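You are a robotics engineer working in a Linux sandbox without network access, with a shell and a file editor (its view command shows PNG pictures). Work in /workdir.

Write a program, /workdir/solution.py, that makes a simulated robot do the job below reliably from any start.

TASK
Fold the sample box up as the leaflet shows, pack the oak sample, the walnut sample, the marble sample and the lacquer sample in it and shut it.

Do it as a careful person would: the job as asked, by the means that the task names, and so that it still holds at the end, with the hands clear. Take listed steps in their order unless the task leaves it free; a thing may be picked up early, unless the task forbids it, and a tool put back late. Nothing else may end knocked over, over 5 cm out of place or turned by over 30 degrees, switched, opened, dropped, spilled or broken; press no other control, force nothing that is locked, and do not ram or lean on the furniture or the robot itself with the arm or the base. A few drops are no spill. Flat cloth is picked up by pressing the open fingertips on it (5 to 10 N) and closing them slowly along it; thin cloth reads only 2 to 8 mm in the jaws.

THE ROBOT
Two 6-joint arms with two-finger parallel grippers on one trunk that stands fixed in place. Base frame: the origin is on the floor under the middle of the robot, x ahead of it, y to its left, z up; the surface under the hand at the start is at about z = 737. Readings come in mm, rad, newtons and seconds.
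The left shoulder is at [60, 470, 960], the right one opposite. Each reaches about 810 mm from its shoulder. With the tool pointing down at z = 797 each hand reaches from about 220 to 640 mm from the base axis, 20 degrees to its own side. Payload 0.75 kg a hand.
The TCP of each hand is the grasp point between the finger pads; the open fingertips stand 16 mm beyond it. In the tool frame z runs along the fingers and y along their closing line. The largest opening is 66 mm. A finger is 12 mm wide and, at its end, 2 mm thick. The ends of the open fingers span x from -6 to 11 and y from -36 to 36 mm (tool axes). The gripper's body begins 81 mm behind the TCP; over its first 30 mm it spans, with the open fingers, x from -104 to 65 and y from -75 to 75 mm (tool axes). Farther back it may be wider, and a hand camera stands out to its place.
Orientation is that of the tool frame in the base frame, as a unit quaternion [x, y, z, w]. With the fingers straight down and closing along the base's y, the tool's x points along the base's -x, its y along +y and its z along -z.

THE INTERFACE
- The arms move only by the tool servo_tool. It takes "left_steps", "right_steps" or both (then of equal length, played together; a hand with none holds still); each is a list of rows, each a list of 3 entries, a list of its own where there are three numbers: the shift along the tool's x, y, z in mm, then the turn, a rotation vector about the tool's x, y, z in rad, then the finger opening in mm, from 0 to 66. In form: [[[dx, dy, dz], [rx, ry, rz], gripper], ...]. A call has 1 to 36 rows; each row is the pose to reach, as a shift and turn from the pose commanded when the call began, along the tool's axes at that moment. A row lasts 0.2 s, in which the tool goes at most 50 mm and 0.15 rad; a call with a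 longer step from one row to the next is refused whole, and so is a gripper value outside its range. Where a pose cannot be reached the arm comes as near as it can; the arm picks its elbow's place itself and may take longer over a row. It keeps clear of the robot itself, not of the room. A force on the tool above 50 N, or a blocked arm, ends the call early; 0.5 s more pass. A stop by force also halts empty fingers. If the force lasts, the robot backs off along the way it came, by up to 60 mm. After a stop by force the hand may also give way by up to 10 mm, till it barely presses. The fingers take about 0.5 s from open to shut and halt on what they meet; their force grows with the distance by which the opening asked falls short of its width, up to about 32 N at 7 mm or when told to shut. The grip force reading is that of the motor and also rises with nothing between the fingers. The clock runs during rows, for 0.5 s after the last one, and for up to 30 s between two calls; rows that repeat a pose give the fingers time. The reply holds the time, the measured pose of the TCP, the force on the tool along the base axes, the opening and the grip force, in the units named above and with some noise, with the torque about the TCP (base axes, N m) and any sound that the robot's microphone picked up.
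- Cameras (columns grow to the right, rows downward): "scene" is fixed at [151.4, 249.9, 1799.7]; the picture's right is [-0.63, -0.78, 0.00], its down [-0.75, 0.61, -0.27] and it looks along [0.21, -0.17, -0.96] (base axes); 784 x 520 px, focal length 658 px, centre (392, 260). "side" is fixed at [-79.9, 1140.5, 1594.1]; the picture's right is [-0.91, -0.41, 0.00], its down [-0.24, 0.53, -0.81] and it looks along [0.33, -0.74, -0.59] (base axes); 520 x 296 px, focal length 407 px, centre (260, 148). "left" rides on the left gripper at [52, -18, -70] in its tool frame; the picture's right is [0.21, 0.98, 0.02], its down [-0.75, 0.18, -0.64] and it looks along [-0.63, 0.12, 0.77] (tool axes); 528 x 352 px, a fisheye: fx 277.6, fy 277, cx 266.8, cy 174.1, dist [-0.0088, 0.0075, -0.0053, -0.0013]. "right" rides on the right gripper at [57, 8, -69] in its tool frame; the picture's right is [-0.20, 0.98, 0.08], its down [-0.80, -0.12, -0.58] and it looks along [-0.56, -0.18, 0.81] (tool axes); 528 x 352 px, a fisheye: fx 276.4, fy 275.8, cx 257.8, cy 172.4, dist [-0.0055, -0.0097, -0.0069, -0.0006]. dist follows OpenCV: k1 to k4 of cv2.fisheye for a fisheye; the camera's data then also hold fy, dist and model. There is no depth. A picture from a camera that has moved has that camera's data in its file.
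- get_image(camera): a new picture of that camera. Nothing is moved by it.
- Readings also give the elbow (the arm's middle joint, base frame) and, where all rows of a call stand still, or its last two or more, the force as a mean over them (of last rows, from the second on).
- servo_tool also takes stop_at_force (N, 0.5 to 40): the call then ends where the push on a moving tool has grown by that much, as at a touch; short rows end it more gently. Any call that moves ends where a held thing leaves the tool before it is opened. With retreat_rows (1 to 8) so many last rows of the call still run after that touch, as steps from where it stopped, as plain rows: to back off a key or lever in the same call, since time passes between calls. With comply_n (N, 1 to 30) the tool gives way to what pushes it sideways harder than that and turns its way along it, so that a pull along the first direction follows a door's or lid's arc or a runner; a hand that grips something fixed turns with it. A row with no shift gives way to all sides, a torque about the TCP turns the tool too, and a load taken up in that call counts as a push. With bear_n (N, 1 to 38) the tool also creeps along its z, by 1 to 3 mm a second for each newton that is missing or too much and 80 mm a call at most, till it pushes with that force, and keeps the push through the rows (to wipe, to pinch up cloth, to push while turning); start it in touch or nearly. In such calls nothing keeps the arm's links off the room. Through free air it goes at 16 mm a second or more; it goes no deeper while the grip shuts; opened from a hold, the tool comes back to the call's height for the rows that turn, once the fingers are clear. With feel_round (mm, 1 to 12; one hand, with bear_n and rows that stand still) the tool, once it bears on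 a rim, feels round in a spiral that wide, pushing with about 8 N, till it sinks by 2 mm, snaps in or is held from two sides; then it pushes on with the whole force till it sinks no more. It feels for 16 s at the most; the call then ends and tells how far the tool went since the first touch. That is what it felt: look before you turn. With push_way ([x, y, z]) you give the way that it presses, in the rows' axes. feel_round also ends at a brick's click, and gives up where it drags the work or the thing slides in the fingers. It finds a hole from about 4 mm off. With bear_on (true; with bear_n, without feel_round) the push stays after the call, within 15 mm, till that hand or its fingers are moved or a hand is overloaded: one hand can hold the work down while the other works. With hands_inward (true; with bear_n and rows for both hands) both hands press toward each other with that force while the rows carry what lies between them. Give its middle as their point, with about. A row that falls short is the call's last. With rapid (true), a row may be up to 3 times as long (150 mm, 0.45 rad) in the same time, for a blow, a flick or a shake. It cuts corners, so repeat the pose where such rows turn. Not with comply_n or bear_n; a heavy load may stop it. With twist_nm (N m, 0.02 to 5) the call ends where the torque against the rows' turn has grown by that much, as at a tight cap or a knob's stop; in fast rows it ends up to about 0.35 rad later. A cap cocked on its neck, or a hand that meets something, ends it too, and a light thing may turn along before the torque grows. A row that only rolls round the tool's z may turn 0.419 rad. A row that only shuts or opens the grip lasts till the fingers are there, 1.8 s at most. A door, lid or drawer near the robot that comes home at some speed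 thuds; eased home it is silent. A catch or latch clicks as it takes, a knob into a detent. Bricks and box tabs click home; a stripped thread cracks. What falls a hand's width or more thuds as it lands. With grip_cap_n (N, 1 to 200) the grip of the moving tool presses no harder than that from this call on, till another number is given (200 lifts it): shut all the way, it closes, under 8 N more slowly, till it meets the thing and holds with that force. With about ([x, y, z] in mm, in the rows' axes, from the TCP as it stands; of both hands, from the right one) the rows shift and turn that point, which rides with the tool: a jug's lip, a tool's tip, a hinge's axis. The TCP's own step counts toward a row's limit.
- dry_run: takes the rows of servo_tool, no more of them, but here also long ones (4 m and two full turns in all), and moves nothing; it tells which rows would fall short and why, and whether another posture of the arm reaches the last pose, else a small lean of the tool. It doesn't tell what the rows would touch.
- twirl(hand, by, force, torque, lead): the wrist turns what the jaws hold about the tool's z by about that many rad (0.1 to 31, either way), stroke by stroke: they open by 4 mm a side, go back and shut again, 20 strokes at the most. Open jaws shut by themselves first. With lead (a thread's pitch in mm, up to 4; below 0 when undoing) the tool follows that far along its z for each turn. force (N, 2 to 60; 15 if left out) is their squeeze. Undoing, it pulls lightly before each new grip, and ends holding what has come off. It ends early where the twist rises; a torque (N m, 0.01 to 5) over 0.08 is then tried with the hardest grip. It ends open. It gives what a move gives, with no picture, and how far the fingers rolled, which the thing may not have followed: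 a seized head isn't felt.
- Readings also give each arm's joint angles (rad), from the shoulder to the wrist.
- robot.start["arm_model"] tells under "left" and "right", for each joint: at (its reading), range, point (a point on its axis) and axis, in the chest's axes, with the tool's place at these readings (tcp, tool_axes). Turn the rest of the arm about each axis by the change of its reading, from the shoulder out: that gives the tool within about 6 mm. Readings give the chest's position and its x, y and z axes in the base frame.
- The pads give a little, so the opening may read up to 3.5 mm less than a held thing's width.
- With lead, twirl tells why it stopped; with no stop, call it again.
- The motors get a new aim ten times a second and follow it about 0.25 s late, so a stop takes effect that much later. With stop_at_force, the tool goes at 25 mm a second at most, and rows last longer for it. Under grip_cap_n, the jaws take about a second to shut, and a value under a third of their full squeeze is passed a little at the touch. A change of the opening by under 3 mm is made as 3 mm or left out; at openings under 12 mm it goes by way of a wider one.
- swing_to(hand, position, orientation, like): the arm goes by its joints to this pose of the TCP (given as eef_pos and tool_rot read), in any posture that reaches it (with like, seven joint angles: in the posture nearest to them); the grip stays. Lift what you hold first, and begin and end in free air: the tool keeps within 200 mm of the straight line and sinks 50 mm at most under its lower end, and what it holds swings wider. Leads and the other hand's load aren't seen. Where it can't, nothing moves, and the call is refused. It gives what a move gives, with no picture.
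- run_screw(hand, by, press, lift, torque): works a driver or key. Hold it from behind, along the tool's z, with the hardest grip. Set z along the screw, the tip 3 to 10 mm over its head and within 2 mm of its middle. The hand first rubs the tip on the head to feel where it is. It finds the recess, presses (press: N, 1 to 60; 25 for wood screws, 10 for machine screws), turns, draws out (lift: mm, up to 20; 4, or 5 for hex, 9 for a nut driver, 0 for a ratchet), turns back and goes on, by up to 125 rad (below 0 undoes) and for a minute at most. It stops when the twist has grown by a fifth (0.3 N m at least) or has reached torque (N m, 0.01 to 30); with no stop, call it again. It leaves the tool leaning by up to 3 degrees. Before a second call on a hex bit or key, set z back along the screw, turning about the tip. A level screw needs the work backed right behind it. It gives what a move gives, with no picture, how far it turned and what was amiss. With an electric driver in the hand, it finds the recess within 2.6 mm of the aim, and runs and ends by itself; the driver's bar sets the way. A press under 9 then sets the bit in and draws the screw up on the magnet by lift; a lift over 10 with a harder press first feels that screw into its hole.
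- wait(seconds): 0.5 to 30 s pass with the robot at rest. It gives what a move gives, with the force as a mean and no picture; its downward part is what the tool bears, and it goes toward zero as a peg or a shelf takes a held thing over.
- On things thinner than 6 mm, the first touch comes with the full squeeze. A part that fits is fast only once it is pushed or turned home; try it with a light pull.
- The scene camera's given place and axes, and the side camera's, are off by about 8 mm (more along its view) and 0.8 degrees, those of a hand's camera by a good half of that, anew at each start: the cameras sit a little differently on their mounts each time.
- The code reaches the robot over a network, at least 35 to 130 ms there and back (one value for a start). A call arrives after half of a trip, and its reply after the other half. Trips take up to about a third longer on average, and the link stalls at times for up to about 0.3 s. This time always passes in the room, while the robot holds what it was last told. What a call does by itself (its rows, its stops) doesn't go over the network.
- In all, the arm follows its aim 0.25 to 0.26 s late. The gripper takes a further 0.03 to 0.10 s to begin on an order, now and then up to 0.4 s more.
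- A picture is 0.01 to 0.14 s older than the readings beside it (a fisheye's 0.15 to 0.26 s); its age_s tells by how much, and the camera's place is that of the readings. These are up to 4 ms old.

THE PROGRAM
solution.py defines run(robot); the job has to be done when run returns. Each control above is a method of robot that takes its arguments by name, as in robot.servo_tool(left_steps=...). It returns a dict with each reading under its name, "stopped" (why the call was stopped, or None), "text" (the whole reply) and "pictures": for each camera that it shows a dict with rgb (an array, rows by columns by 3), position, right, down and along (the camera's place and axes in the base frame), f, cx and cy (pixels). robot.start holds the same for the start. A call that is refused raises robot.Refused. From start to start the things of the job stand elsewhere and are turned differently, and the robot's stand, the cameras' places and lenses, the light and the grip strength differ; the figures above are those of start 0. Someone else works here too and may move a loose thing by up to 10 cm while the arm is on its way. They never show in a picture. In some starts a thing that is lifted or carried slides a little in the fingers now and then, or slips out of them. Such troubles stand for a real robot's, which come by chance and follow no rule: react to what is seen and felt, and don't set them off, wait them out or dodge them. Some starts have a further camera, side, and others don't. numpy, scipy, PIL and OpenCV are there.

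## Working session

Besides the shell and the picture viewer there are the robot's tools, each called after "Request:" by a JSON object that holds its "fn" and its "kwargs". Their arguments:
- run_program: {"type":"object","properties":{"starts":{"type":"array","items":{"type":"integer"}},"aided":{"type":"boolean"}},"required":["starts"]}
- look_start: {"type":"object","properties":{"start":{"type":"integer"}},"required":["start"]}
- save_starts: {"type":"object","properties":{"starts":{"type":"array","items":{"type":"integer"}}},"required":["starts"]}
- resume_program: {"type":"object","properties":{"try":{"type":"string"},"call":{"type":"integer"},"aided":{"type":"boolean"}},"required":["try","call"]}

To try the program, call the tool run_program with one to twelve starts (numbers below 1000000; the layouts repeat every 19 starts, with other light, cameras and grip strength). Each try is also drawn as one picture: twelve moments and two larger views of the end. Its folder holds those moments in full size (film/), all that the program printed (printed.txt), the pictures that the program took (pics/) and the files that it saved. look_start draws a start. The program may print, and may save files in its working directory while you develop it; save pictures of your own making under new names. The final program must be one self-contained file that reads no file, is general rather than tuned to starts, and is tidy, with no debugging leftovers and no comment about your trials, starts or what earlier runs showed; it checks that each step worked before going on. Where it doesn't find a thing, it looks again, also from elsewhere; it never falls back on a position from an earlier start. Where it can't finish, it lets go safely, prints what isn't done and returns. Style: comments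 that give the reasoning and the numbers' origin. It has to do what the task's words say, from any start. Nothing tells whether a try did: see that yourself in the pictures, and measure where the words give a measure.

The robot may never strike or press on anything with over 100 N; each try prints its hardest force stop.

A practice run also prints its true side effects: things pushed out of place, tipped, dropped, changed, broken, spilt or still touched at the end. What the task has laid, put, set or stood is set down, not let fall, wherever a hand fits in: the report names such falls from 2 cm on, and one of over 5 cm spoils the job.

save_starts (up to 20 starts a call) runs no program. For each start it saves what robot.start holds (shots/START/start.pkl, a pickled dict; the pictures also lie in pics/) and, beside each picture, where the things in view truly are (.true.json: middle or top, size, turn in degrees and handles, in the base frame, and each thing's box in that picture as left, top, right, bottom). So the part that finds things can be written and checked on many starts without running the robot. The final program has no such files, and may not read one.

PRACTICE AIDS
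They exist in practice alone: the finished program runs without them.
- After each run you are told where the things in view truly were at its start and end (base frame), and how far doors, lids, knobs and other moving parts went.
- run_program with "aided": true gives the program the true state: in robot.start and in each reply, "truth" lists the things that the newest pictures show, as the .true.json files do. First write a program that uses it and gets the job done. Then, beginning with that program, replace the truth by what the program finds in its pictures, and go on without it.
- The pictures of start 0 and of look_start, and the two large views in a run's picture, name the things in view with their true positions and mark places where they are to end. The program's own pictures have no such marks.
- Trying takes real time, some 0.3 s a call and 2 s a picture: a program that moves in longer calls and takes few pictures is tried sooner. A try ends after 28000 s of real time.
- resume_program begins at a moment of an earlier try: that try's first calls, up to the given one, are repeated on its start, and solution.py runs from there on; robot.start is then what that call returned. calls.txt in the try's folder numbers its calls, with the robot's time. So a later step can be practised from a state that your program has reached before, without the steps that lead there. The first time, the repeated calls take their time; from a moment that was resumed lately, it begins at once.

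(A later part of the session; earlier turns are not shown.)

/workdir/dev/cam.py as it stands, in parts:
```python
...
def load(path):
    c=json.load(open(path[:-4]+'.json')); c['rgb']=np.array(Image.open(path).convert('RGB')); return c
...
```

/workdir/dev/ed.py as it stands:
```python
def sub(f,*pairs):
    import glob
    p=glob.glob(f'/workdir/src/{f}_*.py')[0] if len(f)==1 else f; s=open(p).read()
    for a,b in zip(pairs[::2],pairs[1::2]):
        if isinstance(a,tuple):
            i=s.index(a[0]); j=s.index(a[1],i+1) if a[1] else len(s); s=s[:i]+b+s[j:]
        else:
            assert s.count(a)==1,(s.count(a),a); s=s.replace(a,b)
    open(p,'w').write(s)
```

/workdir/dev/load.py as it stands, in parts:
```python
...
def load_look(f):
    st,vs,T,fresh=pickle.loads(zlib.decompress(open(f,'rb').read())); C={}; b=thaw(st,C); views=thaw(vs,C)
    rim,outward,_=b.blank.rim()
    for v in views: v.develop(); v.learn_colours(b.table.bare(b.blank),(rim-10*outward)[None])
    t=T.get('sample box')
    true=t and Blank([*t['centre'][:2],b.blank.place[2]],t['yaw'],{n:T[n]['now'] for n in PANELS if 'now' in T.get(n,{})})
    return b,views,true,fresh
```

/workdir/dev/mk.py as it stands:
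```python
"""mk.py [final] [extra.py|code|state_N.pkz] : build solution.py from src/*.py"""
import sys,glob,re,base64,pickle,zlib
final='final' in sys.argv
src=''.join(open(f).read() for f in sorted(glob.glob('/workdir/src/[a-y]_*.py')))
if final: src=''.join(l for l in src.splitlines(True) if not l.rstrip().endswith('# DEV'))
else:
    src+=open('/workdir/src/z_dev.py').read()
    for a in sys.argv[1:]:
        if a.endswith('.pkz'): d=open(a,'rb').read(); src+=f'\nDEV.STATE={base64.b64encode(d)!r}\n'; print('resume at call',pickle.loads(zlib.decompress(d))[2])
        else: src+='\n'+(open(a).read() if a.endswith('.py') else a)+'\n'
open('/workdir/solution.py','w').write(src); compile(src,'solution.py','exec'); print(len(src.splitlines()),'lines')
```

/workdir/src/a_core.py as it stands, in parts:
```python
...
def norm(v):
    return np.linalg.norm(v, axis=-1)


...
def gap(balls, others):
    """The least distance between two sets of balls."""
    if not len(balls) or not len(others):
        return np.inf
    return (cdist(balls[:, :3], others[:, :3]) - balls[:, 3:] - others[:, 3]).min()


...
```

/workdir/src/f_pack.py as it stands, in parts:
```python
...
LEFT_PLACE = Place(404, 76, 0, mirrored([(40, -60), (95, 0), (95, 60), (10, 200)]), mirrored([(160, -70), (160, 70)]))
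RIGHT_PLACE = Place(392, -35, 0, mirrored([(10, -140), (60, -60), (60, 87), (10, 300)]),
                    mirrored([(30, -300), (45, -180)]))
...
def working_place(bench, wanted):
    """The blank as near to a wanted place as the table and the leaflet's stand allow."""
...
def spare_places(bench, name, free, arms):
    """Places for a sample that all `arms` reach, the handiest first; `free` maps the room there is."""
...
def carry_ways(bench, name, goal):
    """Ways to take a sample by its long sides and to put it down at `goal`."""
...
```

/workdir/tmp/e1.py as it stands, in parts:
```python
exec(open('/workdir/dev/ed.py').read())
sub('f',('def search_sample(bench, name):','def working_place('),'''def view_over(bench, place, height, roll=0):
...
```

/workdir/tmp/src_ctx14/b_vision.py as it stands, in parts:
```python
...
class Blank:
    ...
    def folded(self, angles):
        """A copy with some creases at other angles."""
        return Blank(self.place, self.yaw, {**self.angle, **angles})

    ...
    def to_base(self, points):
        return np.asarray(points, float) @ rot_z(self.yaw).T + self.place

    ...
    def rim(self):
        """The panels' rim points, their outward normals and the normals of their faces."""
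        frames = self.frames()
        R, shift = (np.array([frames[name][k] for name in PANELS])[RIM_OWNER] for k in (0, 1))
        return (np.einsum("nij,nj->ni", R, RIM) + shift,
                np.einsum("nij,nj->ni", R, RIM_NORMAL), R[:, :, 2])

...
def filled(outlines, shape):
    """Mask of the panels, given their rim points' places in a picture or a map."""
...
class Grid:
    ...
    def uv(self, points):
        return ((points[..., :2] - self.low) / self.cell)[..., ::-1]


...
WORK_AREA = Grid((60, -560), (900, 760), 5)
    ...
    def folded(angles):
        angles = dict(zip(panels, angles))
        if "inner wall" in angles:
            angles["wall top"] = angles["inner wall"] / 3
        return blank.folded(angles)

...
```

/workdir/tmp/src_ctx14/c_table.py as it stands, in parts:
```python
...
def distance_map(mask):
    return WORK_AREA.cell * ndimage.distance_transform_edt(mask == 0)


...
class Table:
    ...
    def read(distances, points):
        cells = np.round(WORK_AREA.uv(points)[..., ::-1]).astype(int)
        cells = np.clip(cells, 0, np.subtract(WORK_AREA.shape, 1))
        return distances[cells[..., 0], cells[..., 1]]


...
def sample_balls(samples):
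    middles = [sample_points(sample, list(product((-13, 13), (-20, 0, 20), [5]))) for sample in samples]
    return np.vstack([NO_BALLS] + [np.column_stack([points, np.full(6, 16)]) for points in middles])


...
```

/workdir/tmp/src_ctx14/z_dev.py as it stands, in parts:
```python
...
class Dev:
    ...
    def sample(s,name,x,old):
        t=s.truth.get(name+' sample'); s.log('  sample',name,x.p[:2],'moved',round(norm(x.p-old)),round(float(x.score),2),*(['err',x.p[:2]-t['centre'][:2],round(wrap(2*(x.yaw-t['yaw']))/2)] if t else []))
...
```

```bash
cd /workdir && sed -n '/^#294/,/^#350 SETB/p' runs/121_start29/log.txt | grep -v -E "  (down|gripped|put) " | cut -c1-130 | head -40; sed -n '/^def working_place/,/^def pack/p' src/f_pack.py | grep -v "# DEV"
```

```text
#294   look 0.98 [430.  50.] 12 err -2,1,-1,0 
#294 goal [404.   52.  735.9] 12
#297   sample walnut [618.5 -71.5] moved 2 0.95 err [-0.5  1.5] 1
#297 plan carry the walnut sample right (36, 10, 1, 0) 9 9
#301   sample walnut [618.5 -71.5] moved 0 0.91 err [-0.5  1.5] 1
#312   sample walnut [ 460. -200.] moved 0 0.95 err [-1.  1.] 1
#314   sample walnut [ 458.5 -201.5] moved 2 0.91 err [-2.5 -0.5] 1
#316   sample walnut [ 458.5 -200. ] moved 2 0.92 err [-2.5  1. ] 1
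#318   sample walnut [ 458.5 -200. ] moved 0 0.92 err [-2.5  1. ] 1
#320   sample walnut [ 458.5 -200. ] moved 0 0.91 err [-2.5  1. ] 1
#320 SETBACK no hand can carry the walnut sample
#325   look 0.99 [430.  50.] 12 err -2,1,-1,0 
#325 goal [404.   52.  735.9] 12
#328   sample walnut [ 458.5 -200. ] moved 0 0.92 err [-2.5  1. ] 1
#328 plan carry the walnut sample right (0, 0, 1, 0) 31 31
#331   sample walnut [ 458.5 -200. ] moved 0 0.96 err [-2.5  1. ] 1
#342   sample walnut [ 460. -200.] moved 0 0.92 err [-1.  1.] 0
#344   sample walnut [ 458.5 -200. ] moved 2 0.94 err [-2.5  1. ] 0
#346   sample walnut [ 458.5 -200. ] moved 0 0.93 err [-2.5  1. ] 0
#348   sample walnut [ 460. -200.] moved 2 0.93 err [-1.  1.] 0
#350   sample walnut [ 458.5 -200. ] moved 2 0.94 err [-2.5  1. ] 0
#350 SETBACK no hand can carry the walnut sample
def working_place(bench, wanted):
    """The blank as near to a wanted place as the table and the leaflet's stand allow."""
    table, z = bench.table, bench.blank.place[2]
    borne, clear = (np.pad(points, [(0, 0), (0, 1)]) for points in (wanted.borne, wanted.clear))
    changes = sorted(product(range(-16, 81, 8), range(-24, 161, 8), range(-12, 45, 4)),
                     key=lambda change: norm(vec(*change) * [1.3 if change[0] > 0 else 3, 1, 2.5]))
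    for change in changes:
        x, y, yaw = np.add(wanted[:3], change)
        blank = Blank((x, y, z), yaw)
        if all(table.read(distances, blank.to_base(points)).min() >= least for distances, points, least in (
                (table.inside, borne, 8), (table.from_stand, RIM, 25), (table.from_stand, clear, 50))):
            return blank
    raise GiveUp("the table has no room for the blank within reach of both hands")


def pushes(bench, goal):
    """Pushes on the blank's edge, those that bring it nearest to `goal` first.

    A thing that drags on the table goes along the push and turns by the push's moment
    about its middle. If it is also pressed where it is pushed, it goes without turning,
    and the push may slant much more. Each push is a rim point's index, whether it
    presses, and the blank's places on its way.
    """
    blank, table = bench.blank, bench.table
    rim, outward, _ = blank.rim()
    outline, samples = blank.to_box(rim[::3]), sample_balls(bench.samples.values())
    beside = table.read(distance_map(filled(WORK_AREA.uv(rim), WORK_AREA.shape)), rim + 14 * outward)
    raised = rim[:, 2] > blank.place[2] + CARD
    from_raised = cdist((rim + 7 * outward)[:, :2], rim[raised, :2]).min(axis=1, initial=np.inf)
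    straight = norm(sum(np.roll(outward, k, axis=0) for k in (-1, 0, 1))) > 2.9

    def room(place):
        points = place.to_base(outline)
        return min(table.read(table.from_stand, points).min(), gap(np.pad(points, [(0, 0), (0, 1)]), samples),
                   table.read(table.inside, place.to_base(DRAG_MIDDLE)) - 70)

    def astray(place):
        # The edge toward the robot is the hardest to get at, so x counts most.
        off = (goal.to_base(DRAG_MIDDLE) - place.to_base(DRAG_MIDDLE)) * [2.5, 1, 0]
        return np.hypot(norm(off), np.radians(wrap(goal.yaw - place.yaw)) * DRAG_RADIUS)

    def finger_room(place, index):
        tip = place.to_base(RIM[index] + 8 * RIM_NORMAL[index])
        return min(table.read(table.inside, tip) - 8, tip[0] - PLATFORM_X - 30)

    found, least_room = [], min(room(blank), 6)
    for index in np.flatnonzero(straight & (beside > 9) & (from_raised > 22))[::2]:
        for pressed, slant in [*product([False], (0, 14, -14)), *product([True], range(-60, 61, 15))]:
            motion = -rot_z(slant) @ RIM_NORMAL[index]
            if not pressed:
                motion = motion + np.cross(RIM[index] - DRAG_MIDDLE, motion) * UP / DRAG_RADIUS
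            places, step = [blank], motion / norm(motion) * np.clip(astray(blank) / 9, 3, 15)
            while len(places) < 11 and finger_room(blank, index) > 0:
                place = places[-1].slid(step * [1, 1, 0], np.degrees(step[2] / DRAG_RADIUS), DRAG_MIDDLE)
                if astray(place) > astray(places[-1]) or finger_room(place, index) < 0 or room(place) < least_room:
                    break
                places.append(place)
            gain = astray(blank) - astray(places[-1])
            if gain > 2:
                found.append((gain * (1 - abs(slant) / 300), index, pressed, places))
    return [entry[1:] for entry in sorted(found, key=lambda entry: -entry[0])]


def push_blank(bench, goal, jammed):
    """Push the blank toward `goal` with a finger's pad; tells whether any useful push was within reach.

    Pressing alone would not do: the fingers may grip card no better than the table does.
    `jammed` collects the points of the rim where a push got stuck.
    """
    rig = bench.rig
    for index, pressed, places in pushes(bench, goal):
        if any(norm(RIM[index] - point) < 40 for point in jammed):
            continue

        def make(lean, flip):
            def at(place, off, z):
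                edge, outward = RIM[index] * [1, 1, 0] + UP * z, RIM_NORMAL[index]
                if pressed:  # one tip on the card carries the other 1 mm over the table
                    return place.touch(edge + outward * (off - 22) + UP * CARD, bearing(outward), lean, -5, flip, 22, -1)
                return place.touch(edge + outward * off, bearing(outward), lean, -8, flip, OPEN, 1)

            return [at(places[0], 7, 10), at(places[0], 7, 0), *[at(place, 3 * pressed, 0) for place in places]]

        ways = [way for arm in rig.arms for way in rig.ways(
            arm, make, product((0, 15, -15, 30, -30, 42, -42), FLIPS), lambda lean, flip: 0.3 * abs(lean),
            bench.things() - [0, 0, 0, 8]) if not arm.digs_in(way.q, way.poses[3].p - way.poses[2].p)]
        if ways:
            way = bench.alone("push the blank", ways)
            bench.reach(way, UP * 60)
            (bench.drag if pressed else bench.skim)(way.arm, way.poses[1:])
            misses = [norm(pose.p - way.arm.pose.p) for pose in way.poses[2:]]
            reached = places[np.argmin(misses)]
            if misses[-1] > 10:
                jammed.append(RIM[index])
            bench.blank.place, bench.blank.yaw = reached.place, reached.yaw
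            bench.leave(way.arm, UP * 70)
            bench.look(way.arm, 70)
            return True
    return False


def haul_box(bench, goal):
    """Draw the box to `goal` by a side wall; tells whether one stood within reach."""
    blank, rig = bench.blank, bench.rig

    def make(side, y, lean, flip):
        outward = PANELS[side].outward
        return [place.folded(blank.angle).pinch(side, 126 * cos_sin(outward) + (0, y), outward, lean, flip, 30)
                for place in (blank, goal)]

    options = list(product([side for side in SIDES if blank.angle[side] > 65], (0, 40, -40), LEANS, FLIPS))
    ways = [way for arm in rig.arms for way in rig.ways(
        arm, make, options, lambda side, y, lean, flip: 0.05 * abs(y) + 0.3 * abs(lean), bench.things() - [0, 0, 0, 8])]
    if ways:
        way = bench.alone("draw the box along", ways)
        arm, (start, end) = way.arm, [opened(pose, 0) for pose in way.poses]
        bench.reach(way, UP * 45)
        rig.move(arm, [start], dwell=3, touching=True, grip_cap_n=200)
        # Lifted a little, the wall cannot press the floor on the table.
        rig.move(arm, [shifted(start, 3 * UP), shifted(end, 3 * UP), end], step=8, turn=0.05, touching=True)
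        rig.move(arm, way.poses[1:], dwell=3, touching=True)
        blank.place, blank.yaw = goal.place, goal.yaw
        bench.leave(arm, UP * 45)
        bench.look(arm, 70)
    return bool(ways)


def slide_box(bench, wanted, leeway):
    """Bring the box to a working place, unless it is within `leeway` mm of it."""
    blank, goal, jammed = bench.blank, working_place(bench, wanted), []

    def astray():
        return max(norm(goal.place - blank.place), 3 * abs(wrap(goal.yaw - blank.yaw)))

    for count in range(10):
        if astray() < (8 + count if count else leeway):
            break
        clear_samples(bench, [wanted, RIGHT_PLACE])
        if not (haul_box(bench, goal) or push_blank(bench, goal, jammed)):
            break
    if astray() > 30:
        raise Setback("the blank does not get to its place")


def clear_samples(bench, stops):
    """Put aside the samples that lie where the blank will pass or the hands will work."""
    grid, places = WORK_AREA, [working_place(bench, stop) for stop in stops]
    rims = [place.folded(bench.blank.angle).rim()[0] for place in [bench.blank, *places]]
    swept = sum(filled(grid.uv(rim), grid.shape) for ends in zip(rims, rims[1:]) for rim in np.linspace(*ends, 12))
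    for stop, place in zip(stops, places):
        cv2.fillConvexPoly(swept, grid.uv(place.to_base([(x, y, 0) for x, y in stop.clear])).astype(np.int32), 1)
    free = distance_map(swept)
    for name in sorted(bench.samples, key=lambda name: bench.samples[name].p[1]):
        if bench.table.read(free, sample_balls([bench.samples[name]])).min() < (12 if name in bench.put_aside else 26):
            sight_sample(bench, name)
            # The raised lid will be in the left hand's way, so the right hand's places go first.
            bring(bench, name, lambda: (spare_places(bench, name, free, [bench.rig.right])
                                        or spare_places(bench, name, free, [bench.rig.left])))
            bench.put_aside.add(name)


def spare_places(bench, name, free, arms):
    """Places for a sample that all `arms` reach, the handiest first; `free` maps the room there is."""
    table, sample = bench.table, bench.samples[name]
    others = sample_balls([other for other in bench.samples.values() if other is not sample])
    places = []
    for p in WORK_AREA.at_height(table.z)[::2, ::2][((free > 42) & (table.inside > 36)
                                                     & (table.from_stand > 65))[::2, ::2]]:
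        far = max(norm((arm.shoulder - p)[:2]) for arm in arms)
        if p[0] > PLATFORM_X + 60 and 250 < far < 695:
            # Lengthwise toward the shoulder, a leaning hand can take it from farther off.
            place = sample._replace(p=p, yaw=bearing(sum(arm.shoulder - p for arm in arms)) + 90)
            jaws = np.column_stack([sample_points(place, [(-36, 0, 5), (36, 0, 5)]), (12, 12)])
            room = min(gap(np.vstack([sample_balls([place]), jaws]), others),
                       table.read(free, sample_balls([place])).min() - 24)
            if room > 8:
                places.append((0.1 * norm(p - sample.p) + 0.5 * max(far - 560, 0)
                               + 0.3 * max(p[1], 0) - min(room, 16), place))
    return [place for _, place in sorted(places, key=lambda entry: entry[0])[:120:4]]


def carry_ways(bench, name, goal):
    """Ways to take a sample by its long sides and to put it down at `goal`."""
    blank, start, walls = bench.blank, bench.samples[name], bench.blank.balls()
    others = [other for other in (*bench.samples.values(), *bench.packed.values()) if other is not start]

    def make(lean, tilt, flip, half_turns):
        def at(p, part, width):
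            yaw = start.yaw + part * (wrap(2 * (goal.yaw - start.yaw)) / 2 + 180 * half_turns)
            return Blank(p, yaw).touch(UP * (2 + OPEN / 2 * np.radians(abs(tilt))), 0, lean, tilt, flip, width)

        return [at(start.p + UP * 35, 0, OPEN), at(start.p, 0, OPEN),
                *[at(p, part, start.size[0]) for p, part in zip(places, parts)], at(goal.p, 1, start.size[0] + 6)]

    # It goes straight or else round the raised lid, and is turned on the last stretch.
    behind = min(blank.to_box(start.p)[1], 330)
    for detour in [[]] + [blank.to_base([(x, behind, 0), (x, 40, 0)]) for x in (-165, 165) if behind > 60]:
        corners = [start.p, *detour, goal.p]
        stretches = [np.linspace(a, b, int(norm(b - a) / 30) + 4) for a, b in zip(corners, corners[1:])]
        places = np.vstack(stretches)
        parts = np.r_[np.zeros(len(places) - len(stretches[-1])), np.linspace(0, 1, len(stretches[-1]))]
        # It is carried low, just over the other samples, and higher only to clear the walls.
        near_wall = cdist(places[:, :2], walls[walls[:, 2] < start.p[2] + 55, :2]).min(axis=1, initial=np.inf) < 70
        places[:, 2] = start.p[2] + np.where(near_wall, 62, 30)
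        if gap(np.column_stack([places + UP * 42, np.full(len(places), 45)]), walls) > 0:
            ways = [way for arm in bench.rig.arms for way in bench.rig.ways(
                arm, make, product((0, 12, -12, 24, -24, 36, -36), (0, 10, -10), FLIPS, (0, 1, -1)),
                lambda lean, tilt, flip, half_turns: 0.25 * abs(lean) + 1.5 * abs(tilt) + 2 * abs(half_turns),
                np.vstack([walls, sample_balls(others)]) - [0, 0, 0, 6])]
            if ways:
                return ways
    return []


def carry(bench, name, goal, ways):
    rig = bench.rig
    way = bench.alone(f"carry the {name} sample", ways)
    arm = way.arm
    bench.reach(way, UP * 30)
    if respot(bench, name, bench.picture(arm)) > 15:
        raise Setback(f"the {name} sample has moved")
    ways = [other for other in carry_ways(bench, name, goal)
            if other.arm is arm and abs(other.q - way.q).max() < 0.5]
    _, down, *carried, put = rig.best(ways, f"take the {name} sample").poses
    rig.move(arm, [shifted(down, UP * 26)], step=15)
    rig.settle(arm)
    # Far out, the calibration may be 6 mm off in height, so the hand feels for the table.
    rig.move(arm, [down], step=6, touching=True)
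    arm.push = -7 * UP
    rig.move(arm, [shifted(down, -3 * UP)], dwell=1)
    arm.push, rise = np.zeros(3), arm.pose.p[2] + 2 - down.p[2]
    if rise > 10:
        raise Setback(f"a finger came down on the {name} sample")
    down = shifted(down, UP * rise)
    rig.move(arm, [down], touching=True)
    rig.move(arm, [opened(down, 33)], dwell=4, touching=True, grip_cap_n=200)
    put = shifted(put, put.R[:, 0] * ((arm.pose.p - down.p) @ down.R[:, 0]))
    width = arm.width
    if not 38 < width < 56:
        raise Setback(f"the {name} sample was not gripped")
    try:
        for stretch in (carried[:1], carried[1:], carried[-1:], [put]):
            rig.move(arm, [opened(pose, 0) for pose in stretch], step=12, touching=stretch[0] is put)
            if arm.width < width - 10:
                raise Setback(f"the {name} sample slipped out of the fingers")
    except Setback:
        if arm.width >= width - 10:  # still held, so it goes back to where it lay
            rig.move(arm, [opened(carried[0]._replace(p=vec(*carried[0].p[:2], arm.goal.p[2])), 0),
                           opened(down, 0)], step=12, touching=True)
        raise
    rig.move(arm, [opened(put, width + 9)], dwell=3, touching=True)
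    bench.samples[name] = goal
    bench.leave(arm, UP * 65)


def carry_to_any(bench, name, goals):
    """Carry a sample to the first goal that a hand can take it to; tells whether there was one."""
    for goal in goals:
        ways = carry_ways(bench, name, goal)
        if ways:
            carry(bench, name, goal, ways)
            return True
    return False


def bring(bench, name, goals):
    """Carry a sample to one of `goals()`.

    If no hand can, it is put where the nearer hand gets a better hold of it, and if that
    does not help, it is passed to the other hand.
    """
    free = distance_map(filled(WORK_AREA.uv(bench.blank.rim()[0]), WORK_AREA.shape))
    near, far = sorted(bench.rig.arms, key=lambda arm: norm(arm.shoulder - bench.samples[name].p))
    for arms in ([near], [near, far], [far], []):
        if carry_to_any(bench, name, goals()):
            return
        if arms and not carry_to_any(bench, name, spare_places(bench, name, free, arms)) and arms == [near]:
            turn_sample(bench, name, near)
        sight_sample(bench, name)
    raise Setback(f"no hand can carry the {name} sample")


def turn_sample(bench, name, arm):
    """Turn a sample that lies too far off to be gripped.

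    A hand reaches far only if it leans, which it can do along the sample's length. So
    the sample's near corner is pushed round till its end points at the shoulder.
    """
    rig, sample = bench.rig, bench.samples[name]
    corner = np.sign((arm.shoulder - sample.p) @ rot_z(sample.yaw))

    def make(lean, flip):
        return [Blank(sample.p, sample.yaw).touch(corner * (17, y, z), 90, lean, 0, flip, 0)
                for y, z in ((48, 30), (48, 5), (0, 5))]

    others = sample_balls([other for other in bench.samples.values() if other is not sample])
    way = bench.alone(f"turn the {name} sample", rig.ways(
        arm, make, product((0, 20, -20, 35, -35, 50, -50), FLIPS), lambda lean, flip: 0.2 * abs(lean),
        np.vstack([bench.blank.balls(), others - [0, 0, 0, 8]])))
    bench.reach(way, UP * 30)
    rig.move(arm, way.poses[1:], step=6, touching=True)
    bench.samples[name] = sample._replace(yaw=sample.yaw - 55 * corner[0] * corner[1])
    bench.leave(arm, UP * 60)


def pack(bench, name):
```

```bash
cd /workdir && grep -n "def sample_balls" -A6 src/c_table.py; grep -n "def distance_map" -A5 src/c_table.py; sed -n 1,14p src/f_pack.py; cat > tmp/t.py <<'E'
exec(open('/workdir/dev/load.py').read())
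b,views,true,fresh=load_look('runs/121_start29/look_0294.pkz')
stops=[LEFT_PLACE,RIGHT_PLACE]
grid, places = WORK_AREA, [working_place(b, stop) for stop in stops]
rims = [place.folded(b.blank.angle).rim()[0] for place in [b.blank, *places]]
swept = sum(filled(grid.uv(rim), grid.shape) for ends in zip(rims, rims[1:]) for rim in np.linspace(*ends, 12))
for stop, place in zip(stops, places):
    cv2.fillConvexPoly(swept, grid.uv(place.to_base([(x, y, 0) for x, y in stop.clear])).astype(np.int32), 1)
free = distance_map(swept)
for n,s in b.samples.items(): print(n,s.p,b.table.read(free,sample_balls([s])).min())
for slack in (0,8,15,22):
    for a in b.rig.arms:
        t=time.time(); P=spare_places(b,'walnut',free+slack,[a]); print(slack,a.name,len(P),[p.p[:2].round().tolist() for p in P[:3]],[len(carry_ways(b,'walnut',p)) for p in P[:3]],round(time.time()-t,1))
E
python3 tmp/t.py
```

```text
91:def sample_balls(samples):
92-    middles = [sample_points(sample, list(product((-13, 13), (-20, 0, 20), [5]))) for sample in samples]
93-    return np.vstack([NO_BALLS] + [np.column_stack([points, np.full(6, 16)]) for points in middles])
94-
95-
96-def spot_blocks(views, grid, z, match):
97-    """Blocks of a sample's size, the best matches first.
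18:def distance_map(mask):
19-    return WORK_AREA.cell * ndimage.distance_transform_edt(mask == 0)
20-
21-
22-def largest_part(mask):
23-    labels, count = ndimage.label(mask)


# ---------------------------------------------------------------- making room and packing

# Where the box is worked on: first well within the left hand's reach, then within the
# right's (about 590 mm from a shoulder at this height). `borne` are the points of the box
# frame that need the table under them there: where fingers press and where samples lie.
# `clear` outlines where fingers go low beside the blank: at the sides, then in front.
Place = namedtuple("Place", "x y yaw borne clear")
LEFT_PLACE = Place(404, 76, 0, mirrored([(40, -60), (95, 0), (95, 60), (10, 200)]), mirrored([(160, -70), (160, 70)]))
RIGHT_PLACE = Place(392, -35, 0, mirrored([(10, -140), (60, -60), (60, 87), (10, 300)]),
                    mirrored([(30, -300), (45, -180)]))
# The middle of the blank's area, and the area's mean distance from there.
DRAG_MIDDLE, DRAG_RADIUS = vec(0, 68, 0), 160
oak [ 627.   -156.    735.02] 63.24555320336759
walnut [620.   -70.   735.02] 11.180339887498949
marble [ 550.   -230.    735.02] 41.23105625617661
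lacquer [ 640.   -250.    735.02] 115.10864433221337
0 left 30 [[630.0, 100.0], [630.0, 120.0], [640.0, 110.0]] [0, 0, 0] 0.5
0 right 0 [] [] 0.0
8 left 30 [[620.0, 90.0], [620.0, 120.0], [630.0, 100.0]] [0, 0, 0] 0.5
8 right 0 [] [] 0.0
15 left 30 [[620.0, 70.0], [620.0, 90.0], [620.0, 100.0]] [0, 0, 0] 0.4
15 right 0 [] [] 0.0
22 left 30 [[610.0, 90.0], [600.0, 130.0], [600.0, 110.0]] [0, 0, 0] 0.5
22 right 1 [[620.0, -70.0]] [5] 0.1
```

```bash
cd /workdir && python3 - <<'E'
exec(open('/workdir/dev/ed.py').read())
sub('f','''        if bench.table.read(free, sample_balls([bench.samples[name]])).min() < (12 if name in bench.put_aside else 26):
''','''        # At first each gets a wide berth; later it is moved only if the blank would run into it.
        if bench.table.read(free, sample_balls([bench.samples[name]])).min() < (7 if name in bench.put_aside else 26):
''','''            bench.put_aside.add(name)
''','''        bench.put_aside.add(name)
''','(free > 42)','(free > 28)',
('''            room = min(gap(np.vstack([sample_balls([place]), jaws])''','''    return [place for _, place'''),
'''            room = gap(np.vstack([sample_balls([place]), jaws]), others)
            cramped = max(36 - table.read(free, sample_balls([place])).min(), 0)
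            if room > 8 and cramped < 18:
                places.append((0.1 * norm(p - sample.p) + 0.5 * max(far - 560, 0)
                               + 0.3 * max(p[1], 0) - min(room, 16) + 0.3 * cramped ** 2, place))
''')
E
cat >> tmp/t.py <<'E'
fr=distance_map(filled(WORK_AREA.uv(b.blank.rim()[0]), WORK_AREA.shape))
P=spare_places(b,'walnut',fr,b.rig.arms); print([p.p[:2].round().tolist() for p in P])
E
python3 tmp/t.py | sed -n '5,6p;$p'; cat dev/kin2.sh; sed -n '/^def pack/,$p' src/f_pack.py | grep -v DEV
```

```text
0 left 30 [[630.0, 80.0], [630.0, 110.0], [640.0, 100.0]] [0, 0, 0] 0.5
0 right 0 [] [] 0.0
[[260.0, -20.0]]
#!/bin/bash
# kin2.sh pattern items... (two processes)
p=$1; shift; a=("$@"); h=$(( (${#a[@]}+1)/2 ))
python3 /workdir/dev/kin.py "-g$p" "${a[@]:0:$h}" > /workdir/tmp/k1.txt 2>&1 &
python3 /workdir/dev/kin.py "-g$p" "${a[@]:$h}" > /workdir/tmp/k2.txt 2>&1; wait
cat /workdir/tmp/k1.txt /workdir/tmp/k2.txt | sed -E 's/([0-9]+)\.[0-9]*/\1/g; s/ +/ /g; s/ 7[0-9][0-9] ?\]/]/g; s/ 1 ?\] to/]>/g; s/^ #[0-9]+ //; s/pushed //' | cut -c1-150 | awk '/^##/{print ""; printf "%s\n", $0; next} {printf "%s | ", $0}'; echo
def pack(bench, name):
    """Put a sample on the box's floor, clear of where the flap and the wings come down."""
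    blank = bench.blank

    def slots():
        places = [blank.to_base((x, y, CARD)) for y in (37, -36) for x in (33, -33)]
        return [bench.samples[name]._replace(p=p, yaw=blank.yaw) for p in places
                if all(norm(p - other.p) > 40 for other in bench.packed.values())]

    def stowed():
        sight_sample(bench, name)
        sample = bench.samples[name]
        return (any(norm(sample.p - slot.p) < 12 for slot in slots())
                and abs(wrap(2 * (sample.yaw - blank.yaw))) < 30)

    if not stowed():
        bring(bench, name, slots)
        if not stowed():
            raise Setback(f"the {name} sample does not lie in its place in the box")
    bench.packed[name] = bench.samples.pop(name)
```

```bash
cd /workdir && timeout 560 dev/kin2.sh "FAIL|tight" 10 12; python3 dev/mk.py "DEV.patience=16"
```

```text
## 10 ok t=1304 n=456 cpu=18

## 12 ok t=1394 n=498 cpu=17

2646 lines
```

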